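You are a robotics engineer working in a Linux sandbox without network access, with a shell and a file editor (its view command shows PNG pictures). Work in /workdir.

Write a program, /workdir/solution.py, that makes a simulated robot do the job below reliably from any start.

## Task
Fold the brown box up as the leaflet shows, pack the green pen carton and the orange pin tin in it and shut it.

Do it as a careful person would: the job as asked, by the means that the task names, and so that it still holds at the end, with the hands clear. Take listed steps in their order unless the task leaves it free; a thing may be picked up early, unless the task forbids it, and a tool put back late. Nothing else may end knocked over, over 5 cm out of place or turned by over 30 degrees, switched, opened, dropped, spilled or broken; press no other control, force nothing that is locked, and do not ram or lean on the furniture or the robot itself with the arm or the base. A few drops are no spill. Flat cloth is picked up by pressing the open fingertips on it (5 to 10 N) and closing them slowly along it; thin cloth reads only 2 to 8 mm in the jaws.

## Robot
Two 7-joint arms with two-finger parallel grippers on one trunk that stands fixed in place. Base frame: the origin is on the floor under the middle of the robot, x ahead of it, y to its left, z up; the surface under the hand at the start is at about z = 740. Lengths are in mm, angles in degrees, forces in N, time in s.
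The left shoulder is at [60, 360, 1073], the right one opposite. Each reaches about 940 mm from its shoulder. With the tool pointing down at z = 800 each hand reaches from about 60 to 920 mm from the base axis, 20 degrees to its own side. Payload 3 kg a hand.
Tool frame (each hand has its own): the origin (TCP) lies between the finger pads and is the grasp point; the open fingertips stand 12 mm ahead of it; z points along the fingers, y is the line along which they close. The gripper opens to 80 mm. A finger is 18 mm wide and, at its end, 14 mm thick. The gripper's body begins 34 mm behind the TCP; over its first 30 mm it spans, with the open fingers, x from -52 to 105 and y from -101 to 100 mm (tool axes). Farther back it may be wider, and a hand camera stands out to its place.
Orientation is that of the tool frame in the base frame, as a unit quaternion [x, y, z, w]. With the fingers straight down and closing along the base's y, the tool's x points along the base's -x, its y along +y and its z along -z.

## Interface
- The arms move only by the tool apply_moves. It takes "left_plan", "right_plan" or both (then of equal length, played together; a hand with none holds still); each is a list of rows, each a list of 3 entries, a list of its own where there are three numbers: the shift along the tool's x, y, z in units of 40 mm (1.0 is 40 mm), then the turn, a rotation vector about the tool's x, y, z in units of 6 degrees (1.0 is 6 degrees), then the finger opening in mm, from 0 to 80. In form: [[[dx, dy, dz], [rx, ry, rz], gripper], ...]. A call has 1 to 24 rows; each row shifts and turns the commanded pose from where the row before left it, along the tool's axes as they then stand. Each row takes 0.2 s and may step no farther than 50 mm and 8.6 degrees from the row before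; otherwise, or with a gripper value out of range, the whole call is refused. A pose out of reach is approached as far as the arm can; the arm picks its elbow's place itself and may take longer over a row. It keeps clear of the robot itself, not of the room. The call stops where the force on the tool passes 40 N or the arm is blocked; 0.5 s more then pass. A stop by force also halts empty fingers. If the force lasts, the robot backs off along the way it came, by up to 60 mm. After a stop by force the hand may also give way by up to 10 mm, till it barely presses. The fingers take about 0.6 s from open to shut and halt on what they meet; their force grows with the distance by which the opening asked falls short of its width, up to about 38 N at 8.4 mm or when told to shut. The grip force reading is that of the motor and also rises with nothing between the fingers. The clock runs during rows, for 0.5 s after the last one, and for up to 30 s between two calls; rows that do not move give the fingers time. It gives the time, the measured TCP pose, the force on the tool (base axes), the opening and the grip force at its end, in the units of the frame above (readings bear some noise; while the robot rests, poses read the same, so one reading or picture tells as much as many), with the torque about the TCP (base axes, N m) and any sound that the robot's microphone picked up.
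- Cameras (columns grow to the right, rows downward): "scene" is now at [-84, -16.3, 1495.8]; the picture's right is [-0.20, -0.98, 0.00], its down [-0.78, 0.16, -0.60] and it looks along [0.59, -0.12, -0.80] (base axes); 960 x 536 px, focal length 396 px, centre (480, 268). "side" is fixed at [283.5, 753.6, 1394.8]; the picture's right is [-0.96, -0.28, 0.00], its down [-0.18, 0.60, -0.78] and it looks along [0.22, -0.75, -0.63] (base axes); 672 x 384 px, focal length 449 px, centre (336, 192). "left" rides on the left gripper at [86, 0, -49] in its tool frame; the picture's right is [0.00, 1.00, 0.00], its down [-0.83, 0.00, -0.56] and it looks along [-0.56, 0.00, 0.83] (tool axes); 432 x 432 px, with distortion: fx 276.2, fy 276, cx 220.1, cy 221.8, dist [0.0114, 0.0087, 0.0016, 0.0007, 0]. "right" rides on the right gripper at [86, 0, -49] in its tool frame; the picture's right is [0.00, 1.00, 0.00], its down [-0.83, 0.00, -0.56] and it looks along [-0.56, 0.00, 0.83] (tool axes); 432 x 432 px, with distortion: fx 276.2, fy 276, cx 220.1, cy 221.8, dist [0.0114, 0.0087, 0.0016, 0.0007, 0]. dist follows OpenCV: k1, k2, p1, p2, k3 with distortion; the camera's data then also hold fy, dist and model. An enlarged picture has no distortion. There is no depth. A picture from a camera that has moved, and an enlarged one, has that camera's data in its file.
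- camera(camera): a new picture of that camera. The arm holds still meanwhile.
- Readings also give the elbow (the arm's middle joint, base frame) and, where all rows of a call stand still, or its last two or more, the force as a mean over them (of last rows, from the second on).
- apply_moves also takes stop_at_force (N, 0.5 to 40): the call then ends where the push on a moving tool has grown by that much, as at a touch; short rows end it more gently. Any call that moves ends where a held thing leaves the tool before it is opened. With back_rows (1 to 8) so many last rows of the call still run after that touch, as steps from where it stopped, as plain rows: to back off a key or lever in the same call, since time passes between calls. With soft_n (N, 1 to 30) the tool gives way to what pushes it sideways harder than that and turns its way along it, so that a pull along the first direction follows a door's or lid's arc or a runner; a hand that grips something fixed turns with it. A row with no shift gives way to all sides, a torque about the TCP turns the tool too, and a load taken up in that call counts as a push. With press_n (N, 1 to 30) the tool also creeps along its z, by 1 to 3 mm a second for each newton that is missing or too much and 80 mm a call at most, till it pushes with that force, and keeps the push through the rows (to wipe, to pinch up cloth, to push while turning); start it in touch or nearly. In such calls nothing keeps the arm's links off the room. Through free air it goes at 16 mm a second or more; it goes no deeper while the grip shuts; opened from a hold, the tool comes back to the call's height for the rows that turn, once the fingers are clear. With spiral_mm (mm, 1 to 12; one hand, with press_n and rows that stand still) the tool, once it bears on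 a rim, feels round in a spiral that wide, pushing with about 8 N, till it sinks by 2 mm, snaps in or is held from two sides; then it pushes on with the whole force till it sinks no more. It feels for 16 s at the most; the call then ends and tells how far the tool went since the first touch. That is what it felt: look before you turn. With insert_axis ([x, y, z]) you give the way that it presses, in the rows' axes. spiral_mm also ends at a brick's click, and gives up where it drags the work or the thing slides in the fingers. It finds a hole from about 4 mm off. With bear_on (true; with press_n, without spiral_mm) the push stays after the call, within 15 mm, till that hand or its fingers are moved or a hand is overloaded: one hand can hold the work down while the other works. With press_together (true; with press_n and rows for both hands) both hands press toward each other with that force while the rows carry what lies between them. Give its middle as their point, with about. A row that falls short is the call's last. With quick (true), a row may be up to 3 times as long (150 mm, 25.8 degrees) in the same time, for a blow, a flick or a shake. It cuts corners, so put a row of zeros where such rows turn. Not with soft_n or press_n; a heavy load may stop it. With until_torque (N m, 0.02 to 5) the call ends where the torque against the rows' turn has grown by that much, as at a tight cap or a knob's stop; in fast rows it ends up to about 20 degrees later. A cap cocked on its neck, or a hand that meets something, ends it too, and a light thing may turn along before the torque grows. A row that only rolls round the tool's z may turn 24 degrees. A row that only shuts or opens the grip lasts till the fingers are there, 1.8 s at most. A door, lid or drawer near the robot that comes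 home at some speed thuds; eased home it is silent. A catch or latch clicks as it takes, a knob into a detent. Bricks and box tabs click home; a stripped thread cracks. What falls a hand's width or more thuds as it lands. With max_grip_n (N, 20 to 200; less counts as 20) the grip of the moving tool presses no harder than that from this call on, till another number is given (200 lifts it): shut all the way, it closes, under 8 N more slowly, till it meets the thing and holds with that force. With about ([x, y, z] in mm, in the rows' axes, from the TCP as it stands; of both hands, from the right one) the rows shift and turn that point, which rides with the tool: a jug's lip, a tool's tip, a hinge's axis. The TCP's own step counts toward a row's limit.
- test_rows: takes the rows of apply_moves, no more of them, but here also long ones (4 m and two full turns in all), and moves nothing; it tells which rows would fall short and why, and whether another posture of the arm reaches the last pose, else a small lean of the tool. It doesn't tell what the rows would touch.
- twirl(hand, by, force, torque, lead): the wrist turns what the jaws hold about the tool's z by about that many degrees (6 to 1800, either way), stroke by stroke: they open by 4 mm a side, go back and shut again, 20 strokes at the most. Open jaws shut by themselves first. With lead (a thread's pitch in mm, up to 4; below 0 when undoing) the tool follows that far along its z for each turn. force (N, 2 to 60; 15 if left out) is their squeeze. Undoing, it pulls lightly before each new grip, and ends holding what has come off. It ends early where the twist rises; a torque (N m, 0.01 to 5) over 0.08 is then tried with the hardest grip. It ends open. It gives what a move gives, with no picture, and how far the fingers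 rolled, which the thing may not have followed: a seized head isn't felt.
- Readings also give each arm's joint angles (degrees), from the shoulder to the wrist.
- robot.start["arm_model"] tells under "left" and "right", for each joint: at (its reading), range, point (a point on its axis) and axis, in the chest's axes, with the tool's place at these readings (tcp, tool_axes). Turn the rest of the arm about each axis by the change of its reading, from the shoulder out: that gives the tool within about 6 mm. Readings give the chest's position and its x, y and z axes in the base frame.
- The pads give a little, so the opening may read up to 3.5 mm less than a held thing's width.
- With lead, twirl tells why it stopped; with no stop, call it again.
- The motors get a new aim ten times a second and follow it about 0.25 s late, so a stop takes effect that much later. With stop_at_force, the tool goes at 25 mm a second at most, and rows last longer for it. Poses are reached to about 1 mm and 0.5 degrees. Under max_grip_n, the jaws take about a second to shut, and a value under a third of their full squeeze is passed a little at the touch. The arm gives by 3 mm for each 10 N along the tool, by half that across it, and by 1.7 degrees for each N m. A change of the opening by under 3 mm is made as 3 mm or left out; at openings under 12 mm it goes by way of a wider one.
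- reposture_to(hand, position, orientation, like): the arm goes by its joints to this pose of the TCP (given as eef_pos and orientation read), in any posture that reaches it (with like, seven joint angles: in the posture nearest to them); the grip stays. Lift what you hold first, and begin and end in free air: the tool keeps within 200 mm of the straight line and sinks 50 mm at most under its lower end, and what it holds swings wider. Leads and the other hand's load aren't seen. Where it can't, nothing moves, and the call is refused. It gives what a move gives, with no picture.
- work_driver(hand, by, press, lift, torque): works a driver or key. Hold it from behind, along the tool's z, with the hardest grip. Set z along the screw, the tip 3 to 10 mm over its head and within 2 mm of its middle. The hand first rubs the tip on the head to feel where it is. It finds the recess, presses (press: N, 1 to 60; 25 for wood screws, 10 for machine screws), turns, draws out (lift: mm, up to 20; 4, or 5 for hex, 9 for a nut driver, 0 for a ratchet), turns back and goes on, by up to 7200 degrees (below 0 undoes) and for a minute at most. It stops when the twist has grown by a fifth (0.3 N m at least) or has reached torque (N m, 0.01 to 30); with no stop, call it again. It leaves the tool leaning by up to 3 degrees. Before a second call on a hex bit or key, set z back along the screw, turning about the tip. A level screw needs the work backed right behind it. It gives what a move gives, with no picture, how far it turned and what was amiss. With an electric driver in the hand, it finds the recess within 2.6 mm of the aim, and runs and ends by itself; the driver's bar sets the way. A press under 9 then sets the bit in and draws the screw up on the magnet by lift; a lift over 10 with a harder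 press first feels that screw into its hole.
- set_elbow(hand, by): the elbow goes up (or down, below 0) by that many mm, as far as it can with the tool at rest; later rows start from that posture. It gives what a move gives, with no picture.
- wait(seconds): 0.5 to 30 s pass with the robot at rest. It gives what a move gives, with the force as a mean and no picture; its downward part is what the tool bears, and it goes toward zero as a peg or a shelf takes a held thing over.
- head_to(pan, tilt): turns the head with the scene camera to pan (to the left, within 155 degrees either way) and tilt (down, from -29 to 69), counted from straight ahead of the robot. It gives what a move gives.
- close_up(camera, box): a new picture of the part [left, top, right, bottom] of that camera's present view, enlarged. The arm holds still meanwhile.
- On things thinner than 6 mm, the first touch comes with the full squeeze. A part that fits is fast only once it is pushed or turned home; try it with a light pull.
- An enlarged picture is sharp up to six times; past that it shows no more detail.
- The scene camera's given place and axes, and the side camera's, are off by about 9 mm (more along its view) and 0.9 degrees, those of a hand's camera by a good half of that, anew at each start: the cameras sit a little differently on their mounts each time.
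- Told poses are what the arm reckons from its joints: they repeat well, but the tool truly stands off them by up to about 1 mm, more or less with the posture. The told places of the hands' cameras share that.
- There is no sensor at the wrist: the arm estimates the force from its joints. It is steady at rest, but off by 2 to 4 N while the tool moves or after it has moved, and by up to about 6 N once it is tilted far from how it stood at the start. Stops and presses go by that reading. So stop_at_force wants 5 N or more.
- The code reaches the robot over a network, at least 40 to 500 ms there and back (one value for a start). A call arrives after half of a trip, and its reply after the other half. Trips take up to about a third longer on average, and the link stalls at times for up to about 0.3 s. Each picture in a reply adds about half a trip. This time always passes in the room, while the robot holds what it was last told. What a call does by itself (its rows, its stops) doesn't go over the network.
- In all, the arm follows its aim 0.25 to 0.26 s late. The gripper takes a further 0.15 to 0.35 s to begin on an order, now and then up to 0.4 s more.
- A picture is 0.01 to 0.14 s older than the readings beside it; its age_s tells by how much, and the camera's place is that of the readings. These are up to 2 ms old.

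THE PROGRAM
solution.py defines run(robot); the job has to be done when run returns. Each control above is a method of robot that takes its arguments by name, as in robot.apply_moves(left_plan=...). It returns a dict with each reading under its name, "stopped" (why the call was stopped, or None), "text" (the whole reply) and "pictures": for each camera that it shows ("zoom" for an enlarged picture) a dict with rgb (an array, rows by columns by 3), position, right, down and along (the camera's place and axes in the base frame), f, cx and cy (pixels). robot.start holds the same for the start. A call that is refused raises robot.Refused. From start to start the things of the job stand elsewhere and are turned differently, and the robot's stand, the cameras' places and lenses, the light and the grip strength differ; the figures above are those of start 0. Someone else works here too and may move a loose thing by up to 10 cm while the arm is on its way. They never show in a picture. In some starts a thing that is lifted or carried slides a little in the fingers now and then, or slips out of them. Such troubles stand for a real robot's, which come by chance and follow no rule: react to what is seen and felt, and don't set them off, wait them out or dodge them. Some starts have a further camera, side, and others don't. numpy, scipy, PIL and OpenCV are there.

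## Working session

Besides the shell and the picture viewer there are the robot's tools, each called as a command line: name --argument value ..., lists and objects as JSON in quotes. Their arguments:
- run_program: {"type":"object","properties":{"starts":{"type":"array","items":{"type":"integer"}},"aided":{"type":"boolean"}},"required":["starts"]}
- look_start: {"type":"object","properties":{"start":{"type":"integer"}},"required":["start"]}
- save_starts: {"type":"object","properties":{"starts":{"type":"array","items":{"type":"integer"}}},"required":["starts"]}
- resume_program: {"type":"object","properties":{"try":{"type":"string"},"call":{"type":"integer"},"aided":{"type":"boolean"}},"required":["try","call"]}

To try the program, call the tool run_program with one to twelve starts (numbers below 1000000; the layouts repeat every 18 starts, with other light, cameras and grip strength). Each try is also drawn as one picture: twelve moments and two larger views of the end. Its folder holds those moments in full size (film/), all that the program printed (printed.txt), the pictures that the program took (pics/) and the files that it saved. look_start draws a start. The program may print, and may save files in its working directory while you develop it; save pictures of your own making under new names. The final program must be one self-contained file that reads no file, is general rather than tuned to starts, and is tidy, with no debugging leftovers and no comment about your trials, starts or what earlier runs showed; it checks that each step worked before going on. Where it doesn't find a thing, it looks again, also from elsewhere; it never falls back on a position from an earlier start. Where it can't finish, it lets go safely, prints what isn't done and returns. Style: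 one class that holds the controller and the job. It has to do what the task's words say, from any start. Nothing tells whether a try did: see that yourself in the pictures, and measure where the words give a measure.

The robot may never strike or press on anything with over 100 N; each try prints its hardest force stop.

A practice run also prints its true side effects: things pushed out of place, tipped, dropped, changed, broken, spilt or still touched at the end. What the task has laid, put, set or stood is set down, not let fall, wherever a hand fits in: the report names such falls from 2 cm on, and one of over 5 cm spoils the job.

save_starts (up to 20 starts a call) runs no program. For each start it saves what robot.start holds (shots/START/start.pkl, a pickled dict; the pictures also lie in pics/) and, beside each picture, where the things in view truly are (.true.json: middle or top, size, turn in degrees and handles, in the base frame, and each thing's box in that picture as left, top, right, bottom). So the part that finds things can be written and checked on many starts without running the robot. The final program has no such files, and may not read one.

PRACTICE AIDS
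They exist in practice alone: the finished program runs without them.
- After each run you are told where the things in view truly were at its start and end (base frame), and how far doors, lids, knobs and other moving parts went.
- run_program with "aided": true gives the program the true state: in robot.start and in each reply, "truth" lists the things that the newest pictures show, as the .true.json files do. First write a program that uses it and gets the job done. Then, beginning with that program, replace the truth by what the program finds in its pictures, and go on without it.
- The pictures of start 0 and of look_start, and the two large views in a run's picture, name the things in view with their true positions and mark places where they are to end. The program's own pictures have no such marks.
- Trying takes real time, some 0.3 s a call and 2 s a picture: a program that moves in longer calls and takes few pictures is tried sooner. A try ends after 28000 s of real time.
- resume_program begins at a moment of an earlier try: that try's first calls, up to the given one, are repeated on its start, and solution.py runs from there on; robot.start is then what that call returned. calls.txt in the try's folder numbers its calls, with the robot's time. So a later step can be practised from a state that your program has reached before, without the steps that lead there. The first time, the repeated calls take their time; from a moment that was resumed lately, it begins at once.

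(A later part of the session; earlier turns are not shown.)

```bash
cd /workdir; cat dev/kin.py dev/j1.py dev/j2.py
```

```text
DH=[(0,0,333),(0,-90,0),(0,90,316),(82.5,90,0),(-82.5,-90,384),(0,90,0),(88,90,0)]
LIM=np.array([[-164,164],[-99,99],[-164,164],[6,174],[-164,164],[-33,179],[-209,119.]])
SG=np.array([1,1,1,-1,1,-1,1.]); OF=np.array([0,0,0,0,0,180,45.])
MIR=np.diag([1,-1,1,1.])
TOOL=pose([0,0,207],rot(EZ,135))
def links(h,j):
    T=pose([60,-360,740],np.eye(3)); out=[]
    for (a,al,d),q in zip(DH,np.radians(SG*j+OF)):
        ca,sa=np.cos(np.radians(al)),np.sin(np.radians(al)); c,s=np.cos(q),np.sin(q)
        T=T@np.array([[c,-s,0,a],[s*ca,c*ca,-sa,-sa*d],[s*sa,c*sa,ca,ca*d],[0,0,0,1]]); out.append(T)
    out.append(T@TOOL)
    if h=='left': out=[MIR@T for T in out]
    return out
def fk(h,j):
    T=links(h,j)[-1]
    return T@MIR if h=='left' else T
# capsules: link, a, b, radius
CAPS={'l4':(3,[0,0,0],[-82,110,0],62),'fore':(4,[0,0,-260],[0,10,-190],58),'br':(4,[0,45,-170],[0,80,-30],38),'disc':(4,[0,45,0],[0,80,0],50),
 'l6':(5,[0,0,-5],[0,0,15],46),'l6b':(5,[0,0,10],[80,10,0],44),'m7':(5,[88,-20,0],[88,45,0],44),'l7':(7,[0,0,-150],[0,0,-120],44),'pil':(7,[0,0,-128],[0,-60,-128],28),
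 'h1':(7,[0,-80,-56],[0,80,-56],24),'h2':(7,[0,-72,-85],[0,72,-85],32),'blk':(7,[-38,0,-56],[-38,0,-85],18),'cam':(7,[93,0,-59],[93,0,-59.1],21),'stalk':(7,[90,0,-65],[30,0,-105],8),'fin':(7,[0,0,0],[0,0,-30],17)}
def caps(h,j):
    Ls=links(h,j); A=[];Bs=[];R=[]
    for l,a,b,r in CAPS.values():
        A.append(Ls[l][:3,:3]@a+Ls[l][:3,3]);Bs.append(Ls[l][:3,:3]@b+Ls[l][:3,3]);R.append(r)
    return np.array(A),np.array(Bs),np.array(R)
def segdist(A,B,C,D):
    A,B=A[:,None],B[:,None];u=B-A;v=D-C;w=A-C
    a=(u*u).sum(-1);b=(u*v).sum(-1);c=(v*v).sum(-1);d=(u*w).sum(-1);e=(v*w).sum(-1)
    s=np.clip((b*e-c*d)/np.maximum(a*c-b*b,1e-9),0,1);t=np.clip((b*s+e)/c,0,1);s=np.clip((b*t-d)/a,0,1)
    return np.linalg.norm(w+u*s[...,None]-v*t[...,None],axis=-1)
def clear(jl,jr):
    A,B,R=caps('left',jl);C,D,S=caps('right',jr)
    M=segdist(A,B,C,D)-R[:,None]-S; i,k=np.unravel_index(M.argmin(),M.shape); N=list(CAPS)
    return M.min(),N[i],N[k]
def jac(h,j):
    Ls=links(h,j);p=Ls[-1][:3,3];sg=SG*(-1 if h=='left' else 1)
    Z=np.array([L[:3,2]*s for L,s in zip(Ls[:7],sg)]);O=np.array([L[:3,3] for L in Ls[:7]])
    return np.vstack([np.cross(Z,p-O).T/300,Z.T])
def ik(h,T,j,it=30):
    j=np.array(j,float)
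    for _ in range(it):
        F=fk(h,j);e=np.r_[(T[:3,3]-F[:3,3])/300,Rot.from_matrix(T[:3,:3]@F[:3,:3].T).as_rotvec()]
        if np.abs(e).max()<3e-4: return j,True
        J=jac(h,j);d=J.T@np.linalg.solve(J@J.T+1e-4*np.eye(6),e);d*=min(1,.3/np.abs(d).max())
        j=np.clip(j+np.degrees(d),LIM[:,0],LIM[:,1])
    return j,False
def ik3(h,T,j3,j0=None):
    p=T[:3,3]; az=np.degrees(np.arctan2((p[1]+360) if h=='right' else (360-p[1]),p[0]-60))
    x=T[:3,0]; yaw=np.degrees(np.arctan2(-x[1],-x[0]))*(1 if h=='right' else -1); yaw=(yaw+70)%360-70
    j=np.array([az,30,0,130,0,25,az-yaw]) if j0 is None else np.array(j0,float)
    j,ok=ik(h,T,j)
    for _ in range(60):
        e=j3-j[2]
        if abs(e)<.5: break
        n=np.linalg.svd(jac(h,j))[2][-1]; n*=np.sign(n[2]*e)
        j,ok=ik(h,T,np.clip(j+n*min(6,abs(e)/max(abs(n[2]),.2)),LIM[:,0],LIM[:,1]))
    return j,ok
def swivel(h,j):
    Ls=links('right',j); S,E,W=Ls[1][:3,3],Ls[3][:3,3],Ls[4][:3,3]
    d=(W-S)/np.linalg.norm(W-S); out=np.cross(d,EZ); out/=np.linalg.norm(out); up=np.cross(out,d)
    return np.degrees(np.arctan2((E-S)@out,(E-S)@up))
def iks(h,T,sw,j0=None):
    p=T[:3,3]; az=np.degrees(np.arctan2((p[1]+360) if h=='right' else (360-p[1]),p[0]-60))
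    x=T[:3,0]; yaw=np.degrees(np.arctan2(-x[1],-x[0]))*(1 if h=='right' else -1); yaw=(yaw+70)%360-70
    j=np.array([az-30,45,40,120,-40,35,az-yaw+25]) if j0 is None else np.array(j0,float)
    for _ in range(60):
        F=fk(h,j);s0=swivel(h,j);e=np.r_[(T[:3,3]-F[:3,3])/300,Rot.from_matrix(T[:3,:3]@F[:3,:3].T).as_rotvec(),np.radians(sw-s0)*.3]
        if np.abs(e).max()<3e-4: return j,True
        g=np.array([swivel(h,j+d*.01)-s0 for d in np.eye(7)[:4]]+[0,0,0])*100*.3
        J=np.vstack([jac(h,j),g]);d=J.T@np.linalg.solve(J@J.T+1e-4*np.eye(7),e);d*=min(1,.25/np.abs(d).max())
        j=np.clip(j+np.degrees(d),LIM[:,0],LIM[:,1])
    return j,False
ACROSS={'left':rot(EZ,-90)@DOWN,'right':rot(EZ,90)@DOWN}
ALONG=DOWN
TIP=12.3
class Job(Dev):
    def sync(s): s.B=s.frame()
    def P(s,p,R): return s.B@pose(np.asarray(p,float)-R[:,2]*TIP,R)   # p: middle between the fingertips
    def here(s,h,real=False):
        T=np.linalg.inv(s.B)@(s.at(h) if real else s.cmd[h]); return T[:3,3]+T[:3,2]*TIP,T[:3,:3]
    def mark(s,tag):
        s.show(tag)
        if type(s.robot).__name__=='Local': s.robot.snap(tag); s.robot.report()
    def hop(s,h,p,R,g,z=75):
        q,R0=s.here(h)
        s.go(**{h:[s.P([q[0],q[1],max(q[2],z)],R0)]},step=25)
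        if gap(s.cmd[h],s.at(h))[0]>2.5: s.cmd[h]=s.at(h)
        s.go(**{h:[s.P([p[0],p[1],max(z,p[2])],R),s.P(p,R)]},grip={h:g},step=40,turn=8.5)
    def touch(s,h,z):
        q,R=s.here(h); s.go(**{h:[s.P([q[0],q[1],z+d],R) for d in(4,2.8,1.7,.7,-.3,-1.3,-2.3)]},step=12); return s.here(h,True)[0][2]
    def press(s,h,z=3,by=6.5):
        for _ in range(3):
            zc=s.touch(h,z); q,R=s.here(h)
            if not s.r['stopped'] and not s.go(**{h:s.P([q[0],q[1],zc-by],R)},step=1.2)['stopped']: s.holder=(h,z,by); s.nstop=s.stops; return
    def firm(s):
        if s.stops!=s.nstop: s.press(*s.holder)
    def hold(s,h,x,y,R,g=80,z=3,by=6.5):
        s.hop(h,[x,y,z+8],R,g); s.press(h,z,by)
    def lift(s,h,pivot,out,length,R,lead,top=40,tilt=-2,spin=.25,name=None,want=5.3):
        pivot=np.array([*pivot,1.5]); out=np.array(out,float); ax=np.cross(out,EZ); R0=rot(ax,tilt)@R
        c=pivot+out*(length+5+lead)
        for attempt in range(4):
            s.sync(); c[2]=8; s.hop(h,c,R0,0,z=40); c[2]=s.touch(h,.6)-.1; s.firm()
            aim=c-out*(5+1.5*want); s.go(**{h:[s.P(c,R0),s.P(aim,R0)]},step=2)
            for _ in range(2):
                lag=(s.here(h,True)[0]-aim)@out
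                if lag>want*.8 or s.r['stopped']: break
                aim=aim-out*min(6,1.5*(want-lag)); s.go(**{h:s.P(aim,R0)},step=2)
            if s.r['stopped']: s.hand(h,s.B); continue
            lag=(s.here(h,True)[0]-aim)@out; r=length-lag
            path=[s.P(aim-out*(lead+r)+rot(ax,t)@out*r+rot(ax,spin*t)@out*lead,rot(ax,spin*t)@R0) for t in(1.5,3,5,8,*range(12,top+1,4))]
            s.go(**{h:path},hold=2); kept=np.linalg.norm(s.here(h,True)[0]-s.here(h)[0])
            print('   z %.1f lag %.1f over %.1f kept %.1f'%(c[2],lag,(c-aim)@out-5,kept),end=''); s.show()
            q,R1=s.here(h); s.go(**{h:[s.P(q+rot(ax,top)@out*(lag+5),R1),s.P([c[0],c[1],q[2]+5],R0)]},step=8)
            if kept>want*.45: s.sync(); return
        raise RuntimeError('no lift')
    def arc(s,pivot,out,length,angles,R,lead,depth=12,preload=2):
        pivot=np.array([*pivot,1.5]); out=np.array(out,float); res=[]; a0=angles[0]
        for a in angles:
            t=np.radians(a); u=out*np.cos(t)+EZ*np.sin(t); n=-out*np.sin(t)+EZ*np.cos(t)
            e=pivot+u*(length-preload*(a<60))-1.5*n
            e=e-depth*(EZ if a<90 else u); e[2]=max(e[2],3+(a-a0)*.65 if a<60 else 0)
            res.append(s.P(e+out*lead,R))
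        return res
    def fold(s,h,pivot,out,length,R,lead,top,g=0,dwell=5):
        out=np.array(out,float)
        s.hop(h,np.array([*pivot,3])+out*(length+6+lead),R,g,z=30)
        s.go(**{h:s.arc(pivot,out,length,list(range(6,top,7))+[top],R,lead)},step=8); s.hand(h,s.B); s.call('wait',seconds=dwell); s.mark('over')
        s.go(**{h:s.arc(pivot,out,length,list(range(top,65,-12)),R,lead,preload=0)},step=14)
    def sides(s):
        R=ACROSS['right']
        elbows(s,dict(left=s.P([50,150,150],ALONG),right=s.P([-155,-100,150],R)))
        for k in(-1,1):
            s.hop('right',[160*k,-130,80],R,0); s.hold('left',-52*k,95,ALONG)
            s.lift('right',[k*91.5,20],k*EX,55.2,R,14.5,name='left side' if k<0 else 'right side'); s.sync()
            s.fold('right',[k*91.5,-55],k*EX,55.2,R,14.5,148); s.hop('right',[k*120,-130,85],R,0); s.mark('side')
    def ear(s,h,k,m,R,z=17):
        # x inward from the ear's hinge, y toward the tray's middle; pad: place of the outer finger's pad
        at=lambda pad,y,g,R=R,z=27:s.P([k*(91.5-pad-g/2),m*(78.3-y),z],R)
        Rt=rot(EY,3*k)@R
        s.hop(h,[k*(91.5+26-35),m*(78.3+42),z],Rt,70)
        s.go(**{h:[at(x,y,70,Rt,z) for x,y in[(0,-42),(18,-42),(34,-34),(42,-20),(42,-10)]]},step=10); s.mark('ear half')
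        s.go(**{h:[at(x,y,70) for x,y in[(20,-40),(0,-74),(-42,-74),(-42,-30),(-38,0),(-36,12)]]},step=14); s.mark('ear round')
        s.go(**{h:at(-12,20,36)},grip={h:36},step=4); s.go(**{h:at(-2,24,19)},grip={h:19},step=4); s.call('wait',seconds=4); s.mark('ear over')
        s.go(**{h:at(-3,24,40)},grip={h:40},step=7); s.go(**{h:at(-4,24,70)},grip={h:70},step=8); s.go(**{h:[at(-12,24,70),at(-12,24,70,z=80)]},step=25); s.sync()
    def front_ears(s):
        s.hold('left',0,148,ALONG)
        for k in(-1,1): s.ear('right',k,-1,ACROSS['right']); s.mark('ear')

    def front_wall(s):
        s.hop('right',[0,-200,90],ALONG,0)
        s.lift('right',[0,-81.5],-EY,114.8,ALONG,14.5,top=28,want=3.2); s.sync()
    def roll(s,X=0):
        def lead(y,z,t,g):
            R=rot(EX,t); return s.P(np.array([X,y,z])-R@EY*(g/2+14.5),R@ALONG)
        def cage(y,z,t,g):
            R=rot(EX,t); return s.P(np.array([X,y,z])+R@EY*g/2,R@ALONG)
        s.hop('right',[X,-201-14.5,3],ALONG,0,z=30)
        polar=lambda r,a,t:lead(-81.5-r*np.cos(np.radians(a)),1.5+r*np.sin(np.radians(a)),t,0)
        for w in[[(114,1,0),(110,8,0),(104,18,6),(96,30,14)],[(88,45,20),(82,60,22)],[(80,75,22),(80,88,22)]]:
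            s.go(right=[polar(*p) for p in w],step=8); s.mark('up')
        s.call('wait',seconds=4)
        s.go(right=lead(-76,88,24,42),grip={'right':42},step=3); s.mark('open')
        for p in[(-58,86,24),(-52,70,24)]: s.go(right=lead(*p,42),step=8); s.mark('over')
        s.go(right=[cage(-100,42,24,42),cage(-85,44,24,42)],step=5); s.mark('wall up')
        for y,z,t,g in[(-84,36,20,42),(-84,28,13,38),(-84,23,6,29),(-84,22,0,20),(-84,22,0,11),(-84,22,0,0)]:
            s.go(right=cage(y,z,t,max(g,10)),grip={'right':g},step=3,turn=2,hold=2); s.mark('g %d'%g); s.hand('right',s.B)
        s.go(grip={'right':24},hold=3); s.hop('right',[X,-79,85],ALONG,24); s.mark('rolled')
class Job(Job):
    def lead(s,y,z,t,g,X=0):
        R=rot(EX,t); return s.P(np.array([X,y,z])-R@EY*(g/2+14.5),R@ALONG)
    def cage(s,y,z,t,g,X=0):
        R=rot(EX,t); return s.P(np.array([X,y,z])+R@EY*g/2,R@ALONG)
    def front_wall(s,want=3.4):
        h='right'; L=114.8
        s.hop(h,[0,-81.5-L-5-14.5,8],rot(EX,-2)@ALONG,0,z=40); z0=s.touch(h,.6)-.1; s.firm()
        aim=-81.5-L+1.5*want; s.go(right=[s.lead(-81.5-L-5,z0,-2,0),s.lead(aim,z0,-2,0)],step=2)
        for _ in range(2):
            lag=s.here(h)[0][1]-s.here(h,True)[0][1]
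            if lag>want*.8 or s.r['stopped']: break
            aim+=min(6,1.5*(want-lag)); s.go(right=s.lead(aim,z0,-2,0),step=2)
        lag=s.here(h)[0][1]-s.here(h,True)[0][1]; print('lag',lag,'aim',aim,z0)
        polar=lambda r,a,t:s.lead(aim+(L-lag)-r*np.cos(np.radians(a)),z0+r*np.sin(np.radians(a)),t,0)
        r=L-lag
        s.go(right=[polar(r,a,-2+a*.35) for a in(1,2,3,5,8,*range(12,45,4))]); s.mark('a44'); s.call('wait',seconds=2)
        s.B=s.B@pose([0,aim-lag+81.5+L,z0],np.eye(3)); aim=lag-81.5-L; z0=0
        s.go(right=[polar(r,36,11),polar(r+10,28,11),s.lead(-215,25,5,0)],step=12)
        s.go(right=[s.lead(-215,25,5,44),s.lead(-205,10,1,44),s.lead(-200,3,0,44)],grip={h:44},step=12); s.mark('set')
    def roll(s):
        lead,cage=s.lead,s.cage; G=44
        u=lambda a:np.array([-np.cos(np.radians(a)),np.sin(np.radians(a))])
        def on(fw,wt,t,iw=13,pre=1,d=11):
            p=fw+wt+iw; e=np.array([-81.5,1.5])+55.1*u(fw)+6.8*u(fw+wt)+52.9*u(p)+1.5*u(p-90)-pre*u(fw+wt/2)
            y,z=e-d*u(max(p,90-t)); return lead(y,z+14.5*max(0,np.sin(np.radians(p+t-180))),t,G)
        for w in[[(5,2,0,2,2.5),(7,6,0,5,3),(11,10,0,9,3),(20,14,0,13,3),(27,20,0,14,3)],[(30,32,0,14,3),(31,45,0,14,2),(34,58,5)],[(44,66,12),(56,70,18),(68,72,22)],[(76,76,24),(80,84,24)]]:
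            s.go(right=[on(*p) for p in w],step=8); s.mark('up %s'%(w[-1][:2],))
        for y,z,t,g in[(-85,33,20,44),(-84,29,10,41),(-84,26,0,35),(-85,25,-7,29),(-85,25,-7,22)]:
            s.go(right=cage(y,z,t,g),grip={'right':g},step=3,turn=2.5,hold=1); s.mark('g %d'%g)
        for y,z,t,g,c in[(-85,25,-7,18,8),(-84,25,-3,14,8),(-83,25,1,10,8),(-83,25,1,10,0),(-83,25,0,10,8),(-83,18,0,10,8),(-83,9,0,10,8)]:
            s.go(right=cage(y,z,t,g),grip={'right':c},step=1,turn=1,hold=2); s.mark('shut %d %d %d'%(z,t,c)); s.hand('right',s.B)
        s.go(right=cage(-83,20,0,10)); s.go(right=cage(-86,25,0,20),grip={'right':20},hold=3); s.mark('eased')
        s.go(right=cage(-88,25,0,60),grip={'right':60},hold=3); s.hop('right',[0,-60,85],ALONG,60); s.mark('rolled')
```

```bash
cd /workdir; cat dev/j3.py dev/r1.py dev/r6.py t7.py loc.py
```

```text
class Job(Job):
    def hold_wall(s): s.hold('right',0,-80,ACROSS['right'],z=58.3)
    def back_ears(s):
        s.hop('left',[0,200,90],ACROSS['left'],70); s.hold_wall()
        for k in(-1,1): s.ear('left',k,1,ACROSS['left']); s.mark('ear')
    def flap(s,top=168):
        s.lift('left',[0,289.7],EY,45.8,ALONG,14.5)
        s.fold('left',[0,289.7],EY,45.8,ALONG,14.5,top); s.mark('flap')
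    def wings(s,top=158):
        R=ACROSS['left']; s.hop('left',[-150,260,90],R,0); s.hold('right',0,145,ACROSS['right'],g=66)
        for k in(-1,1):
            s.lift('left',[k*87,224],k*EX,47.5,R,14.5)
            s.fold('left',[k*87,245],k*EX,47.5,R,14.5,top); s.hop('left',[k*120,260,85],R,0); s.mark('wing')
    def back_wall(s):
        s.hold_wall(); u=lambda a:np.array([0,np.cos(np.radians(a)),np.sin(np.radians(a))])
        def at(a):
            t=min(a,35); return s.P(np.array([0,81.5,1.5])+206.5*u(a)+24*u(90+t),rot(EX,t)@ALONG)
        s.hop('left',[0,289.7,25.5],ALONG,60); s.go(grip={'left':0},hold=3); s.hand('left',s.B)
        for w in(range(0,41,5),range(45,86,5)): s.go(left=[at(a) for a in w],step=14); s.mark('bw')
        s.call('wait',seconds=4); s.go(left=[at(a) for a in range(80,51,-7)],step=14); s.go(grip={'left':70},hold=3); s.mark('let go')
        q,R=s.here('left'); s.go(left=s.P(q-R[:,2]*70,R)); s.mark('bw rest')
def run(robot):
    s=Job(robot); s.sync(); s.sides(); s.front_ears(); s.front_wall(); s.roll()
def run(robot):
    s=Job(robot); s.mute=('left back ear',); s.sync()
    def full(tag): print(tag,[s.T[k]['now'] for k in('front wall','wall top','inner wall','left side','right side')],s.r['right_opening'],s.r['right_gripper_force'],s.r['right_contact_force'],s.here('right',True)[0])
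    full('start'); s.grip['right']=40
    s.go(right=[s.P([0,-70,70],ALONG),s.P([0,-70,18],ALONG)],step=12)
    for z in(14,11,9,7,5,3.5,2):
        s.go(right=s.P([0,-70,z],ALONG),step=1,hold=2); full('z %.1f'%z)
        if s.r['stopped']: break
    print(s.r['text'][-300:])
    s.hop('right',[0,-60,85],ALONG,60); s.mark('rolled'); s.hop('left',[0,250,150],ALONG,80); s.hop('right',[50,-70,150],ALONG,80); s.call('camera',camera='right'); s.show()
from loc import *
import sys,io,contextlib,numpy as np,pickle
g=load('j1.py','j2.py','j3.py')
A={'left side':89,'right side':89,'left front ear':90,'right front ear':90,'front wall':90,'wall top':89,'inner wall':91}
r=sim.Local(375,118,0,angles=A); s=g['Job'](r); s.mute=tuple(A); s.sync(); g['elbows'](s,dict(left=s.P([45,150,150],g['ALONG']),right=s.P([0,-200,150],g['ALONG'])))
s.back_ears(); s.flap(); s.wings(); s.back_wall()
sim.draw(r.frames[-12:],'m1.png',views=((-160,25),),centre=(0,130,60),scale=.7,size=(330,230),cols=4)
import sim,time,sys
def load(*fs):
    g={}; exec(''.join(open('dev/'+f).read() for f in('lib0.py','kin.py','lib1.py')+fs),g); return g
```

```bash
cd /workdir; cat sim.py
```

```text
"""Own rough model of the blank and two floating hands, for designing motions."""
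import numpy as np, mujoco, cv2
from scipy.spatial.transform import Rotation as Rot
from scipy.spatial import ConvexHull
exec(open('/workdir/dev/lib0.py').read().split('class Dev')[0]); exec(open('/workdir/dev/kin.py').read())
def rect(x0,x1,y0,y1): return [(x0,y0),(x1,y0),(x1,y1),(x0,y1)]
PAN={'floor':(None,None,None,0,[rect(-91.5,91.5,-73,81.5),rect(-91.5,91.5,-81.5,-77.5),rect(-32.5,32.5,-77.5,-73),rect(69,91.5,-77.5,-73),rect(-91.5,-69,-77.5,-73)]),
 'front wall':('floor',(0,-81.5),(-1,0),186,[rect(-93,93,-136.6,-81.5)]),
 'wall top':('front wall',(0,-136.6),(-1,0),178,[rect(-89,89,-143.4,-136.6)]),
 'inner wall':('wall top',(0,-143.4),(-1,0),174,[rect(-87,87,-196.3,-143.4),rect(34,68,-199.3,-196.3),rect(-68,-34,-199.3,-196.3)]),
 'back wall':('floor',(0,81.5),(1,0),183,[rect(-91.5,91.5,81.5,136.6)]),
 'lid':('back wall',(0,136.6),(1,0),174,[rect(-87,87,136.6,289.7)]),
 'lid flap':('lid',(0,289.7),(1,0),164,[[(-82,289.7),(82,289.7),(70.5,335.5),(-70.5,335.5)]])}
for n,g in(('left',-1),('right',1)):
    PAN[n+' side']=('floor',(g*91.5,0),(0,-g),157,[rect(g*91.5,g*146.7,-78.3,78.3)])
    for m,k in(('front',-1),('back',1)):
        PAN[f'{n} {m} ear']=(n+' side',(g*120,k*78.3),(k,0),70,[[(g*x,k*y) for x,y in[(94.5,78.3),(145,78.3),(145,117),(135,137),(94.5,137)]]])
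    PAN[n+' lid wing']=('lid',(g*87,200),(0,-g),139,[[(g*x,y) for x,y in[(87,142),(100,145),(112,152),(123,164),(130,178),(134.5,193),(134.5,263),(87,281)]]])
def boxv(x0,x1,y0,y1,z0,z1): return [(x,y,z) for x in(x0,x1) for y in(y0,y1) for z in(z0,z1)]
HAND={'body':boxv(-21,21,-100,100,-34,-35)+boxv(-32,32,-101,101,-60,-100),'blk':boxv(-52,-30,-15,15,-44,-95),
 'cam':[(89,y,-41.5) for y in(-13,13)]+[(105,y,-61) for y in(-13,13)]+[(68,y,-56) for y in(-13,13)]+[(84,y,-76) for y in(-13,13)],
 'wrist':[(44*np.cos(a),44*np.sin(a),z) for a in np.arange(8)*np.pi/4 for z in(-100,-230)]}
FING={'tip':boxv(-8.75,8.75,0,14.5,-5,12.3),'shank':boxv(-8.75,8.75,1.5,14.5,-5,-5.1)+boxv(-10.5,10.5,4,26,-33,-34)}
class Refused(Exception): pass
class Local:
    Refused=Refused
    def __init__(s,x=500,y=80,yaw=0,mu=.5,muf=1.15,mut=.4,k=4.0,angles=None,kin=True,goods=((402,-390,144),(562,-385,0)),latch=True):
        s.meshes={}; s.kin=kin; s.latch=latch
        def geom(name,V,**a):
            V=np.array(V,float)/1000; V=V[ConvexHull(V).vertices]; s.meshes[name]=V
            lo,hi=V.min(0),V.max(0); at=' '.join(f'{k}="{v}"' for k,v in a.items())
            if len(V)==8 and all(np.all((np.abs(V[:,i]-lo[i])<1e-9)|(np.abs(V[:,i]-hi[i])<1e-9)) for i in range(3)):
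                return f'<geom name="{name}" type="box" pos="{" ".join(map(str,(lo+hi)/2))}" size="{" ".join(map(str,(hi-lo)/2))}" {at}/>'
            assets.append(f'<mesh name="{name}" vertex="{" ".join(map(str,V.ravel()))}"/>'); return f'<geom name="{name}" type="mesh" mesh="{name}" {at}/>'
        assets=[]
        def body(n):
            par,pv,ax,L,polys=PAN[n]
            t=f'<body name="{n}"'+(f' pos="{x/1000} {y/1000} .7415" euler="0 0 {yaw}"><freejoint/>' if par is None else f'><joint name="{n}" pos="{pv[0]/1000} {pv[1]/1000} 0" axis="{ax[0]} {ax[1]} 0" range="-100 172" stiffness="{k*L/1000}" damping="{k*L/1000*.03}" armature="2e-5" frictionloss="1e-5" solreffriction=".002 1" solimpfriction=".9999 .9999 .001"/>')
            for i,p in enumerate(polys): t+=geom(f'{n}:{i}',[(a,b,z) for a,b in p for z in(-1.5,1.5)],density=165,friction=f'{mu} 0 0')
            return t+''.join(body(c) for c in PAN if PAN[c][0]==n)+'</body>'
        w=body('floor'); act=''; eq=''
        s.cmd={'left':pose([533,156,980],DOWN),'right':pose([535,-237,1013],DOWN)}
        s.j={'left':np.array([16.2,1.2,7.1,131.6,-.1,47.1,23.7]),'right':np.array([9.1,-5.6,5.3,134.3,.7,51.3,14.])}
        for h in HANDS:
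            w+=f'<body name="{h}" gravcomp="1" pos="{" ".join(map(str,s.cmd[h][:3,3]/1000))}" quat="0 0 1 0"><freejoint name="{h}"/><inertial pos="0 0 0" mass="3" diaginertia=".03 .03 .03"/>'
            for n,V in HAND.items(): w+=geom(f'{h}/{n}',V,friction=f'{muf} 0 0')
            for f,g in(('p',1),('m',-1)):
                w+=f'<body gravcomp="1"><joint name="{h}{f}" type="slide" axis="0 {g} 0" range="0 .04" damping="150" armature="1"/>'
                for n,V in FING.items(): w+=geom(f'{h}/{n}{f}',np.array(V)*[1,g,1],mass=.02,friction=f'{muf} 0 0',contype=2 if h=='left' else 4,conaffinity=5 if h=='left' else 3)
                w+='</body>'; act+=f'<position joint="{h}{f}" kp="9000" forcerange="-35 35"/>'
            w+='</body>'; eq+=f'<joint joint1="{h}p" joint2="{h}m" solref=".004 1"/>'
        for (n,V,m),(gx,gy,ga) in zip((('green pen carton',boxv(-70,70,-21,21,-9,9),.04),('orange pin tin',[(27*np.cos(a),27*np.sin(a),z) for a in np.arange(16)*np.pi/8 for z in(-9,9)],.04)),goods):
            w+=f'<body name="{n}" pos="{gx/1000} {gy/1000} .749" euler="0 0 {ga}"><freejoint/>'+geom(n,V,mass=m,friction='.5 0 0')+'</body>'
        xml=f'<mujoco><option timestep=".001" integrator="implicitfast" cone="elliptic" impratio="10"/><default><geom solref=".004 1" solimp=".95 .99 .001"/></default><asset>{"".join(assets)}</asset><worldbody><geom name="table" type="plane" size="2 2 .1" pos="0 0 .74" friction="{mut} 0 0"/>{w}</worldbody><actuator>{act}</actuator><equality>{eq}</equality></mujoco>'
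        s.m=m=mujoco.MjModel.from_xml_string(xml); s.d=d=mujoco.MjData(m)
        s.names=[n for n in PAN if n!='floor']; s.qa=np.array([m.joint(n).qposadr[0] for n in s.names]); s.da=np.array([m.joint(n).dofadr[0] for n in s.names]); s.k0=np.array([m.joint(n).stiffness[0] for n in s.names])
        s.ja=np.array([m.joint(n).id for n in s.names]); s.amax=np.array([(angles or {}).get(n,0)/.62+6 for n in s.names])
        for n,a in (angles or {}).items(): d.qpos[m.joint(n).qposadr[0]]=np.radians(a); m.qpos_spring[m.joint(n).qposadr[0]]=np.radians(a)/1.113
        s.grip={h:80. for h in HANDS}; s.aim=dict(s.cmd); s.F={h:np.zeros(3) for h in HANDS}
        for h in HANDS: d.qpos[m.joint(h+'p').qposadr[0]]=d.qpos[m.joint(h+'m').qposadr[0]]=.04
        s.hb={h:(m.body(h).id,m.joint(h).qposadr[0],m.joint(h).dofadr[0]) for h in HANDS}
        s.gb={n:m.geom(n).bodyid[0] for n in s.meshes}; s.hull={n:ConvexHull(V) for n,V in s.meshes.items()}
        s.frames=[]; s.touch={}; s.minclear=(999,); s.warn=set(); s.clicked=False
        mujoco.mj_forward(m,d); s.run(.1); s.start=s.read()
    def at(s,h):
        q=s.d.qpos[s.hb[h][1]:][:7]; return pose(q[:3]*1000,Rot.from_quat(q[[4,5,6,3]]).as_matrix())
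    def run(s,T,to=None,stop=None):
        m,d=s.m,s.d; n=int(round(T/.004)); A=dict(s.aim); to=to or {}
        W={h:Rot.from_matrix(A[h][:3,:3].T@to[h][:3,:3]).as_rotvec() if h in to else np.zeros(3) for h in HANDS}
        Q={h:Rot.from_matrix(A[h][:3,:3]).as_quat()[[3,0,1,2]] for h in HANDS}; e=np.zeros(3); f6=np.zeros(6)
        for i in range(n):
            u=(i+1)/n
            for k,h in enumerate(HANDS):
                b,qa,va=s.hb[h]; p=A[h][:3,3]+(to[h][:3,3]-A[h][:3,3])*u if h in to else A[h][:3,3]
                v=(to[h][:3,3]-A[h][:3,3])/1000/T if h in to else 0
                q=Q[h].copy(); mujoco.mju_quatIntegrate(q,W[h],u); mujoco.mju_subQuat(e,q,d.qpos[qa+3:qa+7])
                F=2600*(p/1000-d.qpos[qa:qa+3]); s.F[h]=-F
                d.qfrc_applied[va:va+3]=F+150*(v-d.qvel[va:va+3]); d.qfrc_applied[va+3:va+6]=34*e+1.8*(W[h]/T-d.qvel[va+3:va+6])
                d.ctrl[2*k:2*k+2]+=np.clip(s.grip[h]/2000-d.ctrl[2*k],-.0003,.0003) if d.time>0 else .04
            mujoco.mj_step(m,d,4)
            a=np.degrees(d.qpos[s.qa]); r=np.degrees(m.qpos_spring[s.qa])
            for bound,tau in((8+.5*np.abs(a),.1),(5.3+.44*np.abs(a),3.)): r+=(np.clip(r,a-bound,a+bound)-r)*.004/tau
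            s.amax=np.maximum(s.amax,np.abs(a)); kk=s.k0*16/np.maximum(16,8+.5*s.amax)*(1+.0015*s.amax); m.jnt_stiffness[s.ja]=kk; m.dof_damping[s.da]=kk*.03
            m.qpos_spring[s.qa]=np.radians(r); m.dof_frictionloss[s.da]=kk*np.radians(np.abs(r))*.113+1e-5
            if s.latch and not s.clicked and np.all(np.abs(a[:3]-90)<[5,11,12]) and abs(a[:3].sum()-270)<2:
                s.clicked=True; s.heard='heard: click, click'
            if s.clicked:
                m.qpos_spring[s.qa[:3]]=np.pi/2
                m.jnt_stiffness[s.ja[:3]]=5; m.dof_damping[s.da[:3]]=.05
            if i%10==0:
                for c in range(d.ncon):
                    g=sorted(m.geom(x).name for x in d.contact[c].geom); t=[x for x in g if '/' in x]
                    if t and(len(t)==2 or 'tip' not in t[0]):
                        mujoco.mj_contactForce(m,d,c,f6); key=' x '.join(x.split(':')[0] for x in g); s.touch[key]=max(s.touch.get(key,0),round(float(f6[0]),1))
            if any(np.linalg.norm(s.F[h]-(stop[1][h] if stop else 0))>(stop[0] if stop else 40) for h in to):
                for h in HANDS: s.aim[h]=s.cmd[h]=s.at(h)
                return True
        s.aim.update(to)
    def read(s,stopped=None):
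        d,m=s.d,s.m; r={'t':d.time,'stopped':stopped,'text':(stopped or '')+s.heard,'pictures':{}}
        s.heard=''
        for h in HANDS:
            T=s.at(h); r.update({h+'_eef_pos':T[:3,3].round(1).tolist(),h+'_orientation':Rot.from_matrix(T[:3,:3]).as_quat().tolist(),h+'_contact_force':s.F[h].round(1).tolist(),h+'_opening':round(2000*d.qpos[m.joint(h+'p').qposadr[0]],1),h+'_gripper_force':round(-d.actuator_force[0 if h=='left' else 2],1),h+'_joint angles':s.j[h].round(1).tolist()})
        r['truth']=[]
        for n,b in(('brown box','floor'),('green pen carton',)*2,('orange pin tin',)*2):
            R=d.body(b).xmat.reshape(3,3); r['truth'].append(dict(name=n,centre=(d.body(b).xpos*1000).round().tolist(),yaw=round(np.degrees(np.arctan2(R[1,0],R[0,0]))),tilt=round(np.degrees(np.arccos(min(1,R[2,2]))))))
        r['truth']+=[dict(name='brown box '+n,now=round(float(np.degrees(d.qpos[a])),1)) for n,a in zip(s.names,s.qa)]
        return r
    def track(s):
        if not s.kin: return
        for h in HANDS:
            s.j[h],ok=ik(h,s.cmd[h],s.j[h],8)
            if not ok: s.warn.add(h+' out of reach')
            mg=np.minimum(s.j[h]-LIM[:,0],LIM[:,1]-s.j[h])
            if mg.min()<4: s.warn.add(f'{h} joint {mg.argmin()+1} at limit')
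        s.minclear=min(s.minclear,clear(s.j['left'],s.j['right']))
    def apply_moves(s,left_plan=None,right_plan=None,stop_at_force=None,**k):
        P={h:p for h,p in(('left',left_plan),('right',right_plan)) if p}; stop=(stop_at_force,dict(s.F)) if stop_at_force else None
        for i in range(len(next(iter(P.values())))):
            T=.2
            for h,p in P.items():
                sh,tu,g=p[i]; sh=np.array(sh)*40; assert np.linalg.norm(sh)<=50 and np.linalg.norm(tu)*6<=(24 if abs(tu[0])+abs(tu[1])+np.abs(sh).sum()<1e-3 else 8.6) and 0<=g<=80
                s.cmd[h]=s.cmd[h]@pose(sh,Rot.from_rotvec(np.array(tu)*6,degrees=True).as_matrix()); s.grip[h]=g
                if stop: T=max(T,np.linalg.norm(sh)/25)
            s.track()
            if s.run(T,{h:s.cmd[h] for h in P},stop): s.run(.5); return s.read('stopped: force')
            if s.film and int(s.d.time/s.film)>len(s.frames)-s.f0: s.snap()
        s.run(.7); return s.read()
    film=0; f0=0; heard=''
    def wait(s,seconds): s.run(seconds); return s.read()
    def reposture_to(s,hand,position,orientation,like=None):
        T=pose(position,Rot.from_quat(orientation).as_matrix()); s.cmd[hand]=T; s.run(2.5,{hand:T}); s.run(.5)
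        s.j[hand]=ik(hand,T,like if like is not None else s.j[hand])[0]; return s.read()
    def report(s):
        if s.touch or s.warn or s.minclear[0]<15: print('      touches',s.touch,s.warn or '','clear %.0f'%s.minclear[0],*s.minclear[1:])
        s.touch={}; s.warn=set(); s.minclear=(999,)
    def snap(s,tag=''):
        d=s.d; fl=d.body('floor'); R=fl.xmat.reshape(3,3); B=pose(fl.xpos*1000,rot(EZ,np.degrees(np.arctan2(R[1,0],R[0,0])))); tris=[]
        for n,V in s.meshes.items():
            if 'wrist' in n: continue
            b=s.gb[n]; Rb=d.xmat[b].reshape(3,3); Wd=(V@Rb.T*1000+d.xpos[b]*1000-B[:3,3])@B[:3,:3]; H=s.hull[n]
            col=(200,150,150) if n.startswith('left/') else (150,150,210) if n.startswith('right/') else (60,140,40) if 'green' in n else (30,120,240) if 'orange' in n else (60,170,210) if 'ear' in n or 'wing' in n else (100,150,190)
            N=H.equations[:,:3]@Rb.T@B[:3,:3]
            for t,nn in zip(H.simplices,N): tris.append((Wd[t],nn,col,'/' in n))
        s.frames.append((f'{d.time:.1f} {tag}',tris))
def draw(frames,file,views=((-125,35),),centre=(0,0,50),scale=.8,size=(330,250),cols=4):
    ims=[]
    for tag,tris in frames:
        for az,el in views:
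            e=np.array([np.cos(np.radians(az))*np.cos(np.radians(el)),np.sin(np.radians(az))*np.cos(np.radians(el)),np.sin(np.radians(el))]); r=np.cross(EZ,e); r/=np.linalg.norm(r); u=np.cross(e,r)
            im=np.full((size[1],size[0],3),255,np.uint8); zb=np.full(im.shape[:2],-1e9); yy,xx=np.mgrid[:size[1],:size[0]]; hand=np.zeros_like(im); hz=zb.copy()
            for V,n,col,ish in tris:
                if n@e<.01: continue
                V=V-centre; P=np.c_[V@r*scale+size[0]/2,size[1]/2-V@u*scale]; mk=np.zeros(zb.shape,np.uint8); cv2.fillConvexPoly(mk,(P*8).astype(np.int32),1,shift=3); mk=mk>0
                z=np.clip((n@V[0]-(n@r)*(xx[mk]-size[0]/2)/scale-(n@u)*(size[1]/2-yy[mk])/scale)/(n@e),(V@e).min(),(V@e).max())
                Z,I=(hz,hand) if ish else (zb,im); w=z>Z[mk]; Z[yy[mk][w],xx[mk][w]]=z[w]; I[yy[mk][w],xx[mk][w]]=np.array(col)*(.65+.35*n@np.array([-.35,-.55,.75]))
            f=hz>zb; im[f]=(im[f]*.35+hand[f]*.65); cv2.putText(im,tag,(3,12),0,.4,(0,0,0)); im[-1]=0; im[:,-1]=0; ims.append(im)
    ims+=[ims[0]*0]*(-len(ims)%cols)
    cv2.imwrite(file,np.vstack([np.hstack(ims[i:i+cols]) for i in range(0,len(ims),cols)]))
```

```bash
cd /workdir; ls runs | tail -5; ls runs/043_start9 runs/043_start9/film runs/043_start9/pics; ls shots/9/pics; cat shots/9/pics/*scene*.true.json | head -c 3000; cat mont.py
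```

```text
039_start9
040_start9
041_start9
042_start9
043_start9
runs/043_start9:
calls.txt
film
film.png
pics
printed.txt
solution.py

runs/043_start9/film:
00_214s.png
01_214s.png
02_227s.png
03_227s.png
04_240s.png
05_240s.png
06_254s.png
07_254s.png
08_268s.png
09_268s.png
10_270s.png
11_270s.png

runs/043_start9/pics:
169_right.json
169_right.png
000_left.json
000_left.png
000_left.true.json
000_right.json
000_right.png
000_right.true.json
000_scene.json
000_scene.png
000_scene.true.json
000_side.json
000_side.png
000_side.true.json
{"time_s": 0.0, "things": [{"name": "brown box", "centre": [372.0, 118.0, 741.0], "size": [183.0, 163.0, 3.0], "yaw": 0.0, "tilt": 0, "foot_top_z": [740.0, 743.0], "box": [362, 256, 429, 326]}, {"name": "green pen carton", "centre": [333.0, -199.0, 749.0], "size": [140.0, 42.0, 18.0], "yaw": -70.0, "tilt": 0, "foot_top_z": [740.0, 758.0], "box": [491, 266, 545, 303]}, {"name": "brown box inside", "top": [372.0, 120.0, 743.0], "size": [156.0, 126.0], "yaw": 0.0}, {"name": "orange pin tin", "centre": [494.0, -201.0, 749.0], "size": [54.0, 54.0, 18.0], "yaw": 127.0, "tilt": 0, "foot_top_z": [740.0, 758.0], "box": [497, 227, 516, 245]}, {"name": "brown box right back ear", "centre": [491.0, 226.0, 741.0], "handles": [[486.0, 249.0, 741.0]], "moves": "turns", "axis": [1.0, 0.0, 0.0], "pivot": [491.0, 197.0, 741.0], "now": 0.0, "shut_open": [90.0, 0.0], "box": [343, 248, 366, 265]}, {"name": "brown box right lid wing", "centre": [480.0, 335.0, 741.0], "handles": [[497.0, 348.0, 741.0]], "moves": "turns", "axis": [0.0, -1.0, 0.0], "pivot": [458.0, 332.0, 741.0], "now": 0.0, "shut_open": [90.0, 0.0], "box": [288, 256, 341, 274]}, {"name": "brown box right side", "centre": [491.0, 119.0, 741.0], "moves": "turns", "axis": [0.0, -1.0, 0.0], "pivot":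 [463.0, 118.0, 741.0], "now": 0.0, "shut_open": [90.0, 0.0], "box": [365, 241, 424, 263]}, {"name": "brown box back wall", "centre": [372.0, 228.0, 741.0], "moves": "turns", "axis": [1.0, 0.0, 0.0], "pivot": [372.0, 200.0, 741.0], "now": -0.0, "shut_open": [90.0, 0.0], "box": [338, 263, 364, 329]}, {"name": "brown box lid", "centre": [371.0, 332.0, 741.0], "moves": "turns", "axis": [1.0, 0.0, 0.0], "pivot": [372.0, 255.0, 741.0], "now": 0.0, "shut_open": [90.0, 0.0], "box": [272, 267, 343, 336]}, {"name": "brown box inner wall", "centre": [372.0, -52.0, 741.0], "handles": [[372.0, -71.0, 741.0]], "moves": "turns", "axis": [-1.0, 0.0, 0.0], "pivot": [372.0, -25.0, 741.0], "now": -0.0, "shut_open": [90.0, 0.0], "box": [447, 252, 475, 311]}, {"name": "brown box right front ear", "centre": [491.0, 11.0, 741.0], "handles": [[487.0, -12.0, 741.0]], "moves": "turns", "axis": [-1.0, 0.0, 0.0], "pivot": [492.0, 40.0, 741.0], "now": -0.0, "shut_open": [90.0, 0.0], "box": [422, 240, 445, 255]}, {"name": "brown box wall top", "centre": [372.0, -22.0, 741.0], "moves": "turns", "axis": [-1.0, 0.0, 0.0], "pivot": [372.0, -18.0, 741.0], "now": -0.0, "shut_open": [90.0, 0.0], "box": [444, 254, 454, 312]}, {"name": "brown box front wall", "centre": [372.0, 9.0, 741.0], "moves": "turns", "axis": [-1.0, 0.0, 0.0], "pivot": [372.0, 37.0, 741.0], "now": -0.0, "shut_open": [90.0, 0.0], "box": [424, 253, 452, 316]}, {"name": "brown box lid flap", "centre": [371.0, 431.0, 741.0], "handles": [[371.0, 447.0, 741.0]], "moves": "turns", "axis": [1.0, 0.0, 0.0], "pivot": [371.0, 408.0, 741.0], "now": 0.0, "shut_open": [90.0, 0.0], "box": [254, 276, 284, 334]}, {"name": "box leaflet", "centre": [820.0, 38.0, 873.0], "size": [420.0, 193.0, 265import sys,glob
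from PIL import Image
# mont.py [run] [glob] [cols] [width]
run=sys.argv[1] if len(sys.argv)>1 and sys.argv[1]!='-' else sorted(glob.glob('runs/*'))[-1].split('/')[-1]
pat=sys.argv[2] if len(sys.argv)>2 else 'pics/*.png'
cols=int(sys.argv[3]) if len(sys.argv)>3 else 3
w=int(sys.argv[4]) if len(sys.argv)>4 else 600
fs=[]
for p in pat.split(','): fs+=[f for f in sorted(glob.glob(f'runs/{run}*/{p}')) if '/000_' not in f]
ims=[Image.open(f).convert('RGB') for f in fs]
h=max(int(w*i.height/i.width) for i in ims); h=min(h,int(w*0.7)) if any(i.width>i.height for i in ims) else h
W=Image.new('RGB',(cols*w,h*((len(ims)+cols-1)//cols)))
for k,i in enumerate(ims):
    i.thumbnail((w,h)) if i.width>w or i.height>h else None
    W.paste(i,((k%cols)*w,(k//cols)*h))
W.save('m0.png'); print([f.split('/')[-1] for f in fs],W.size)
```

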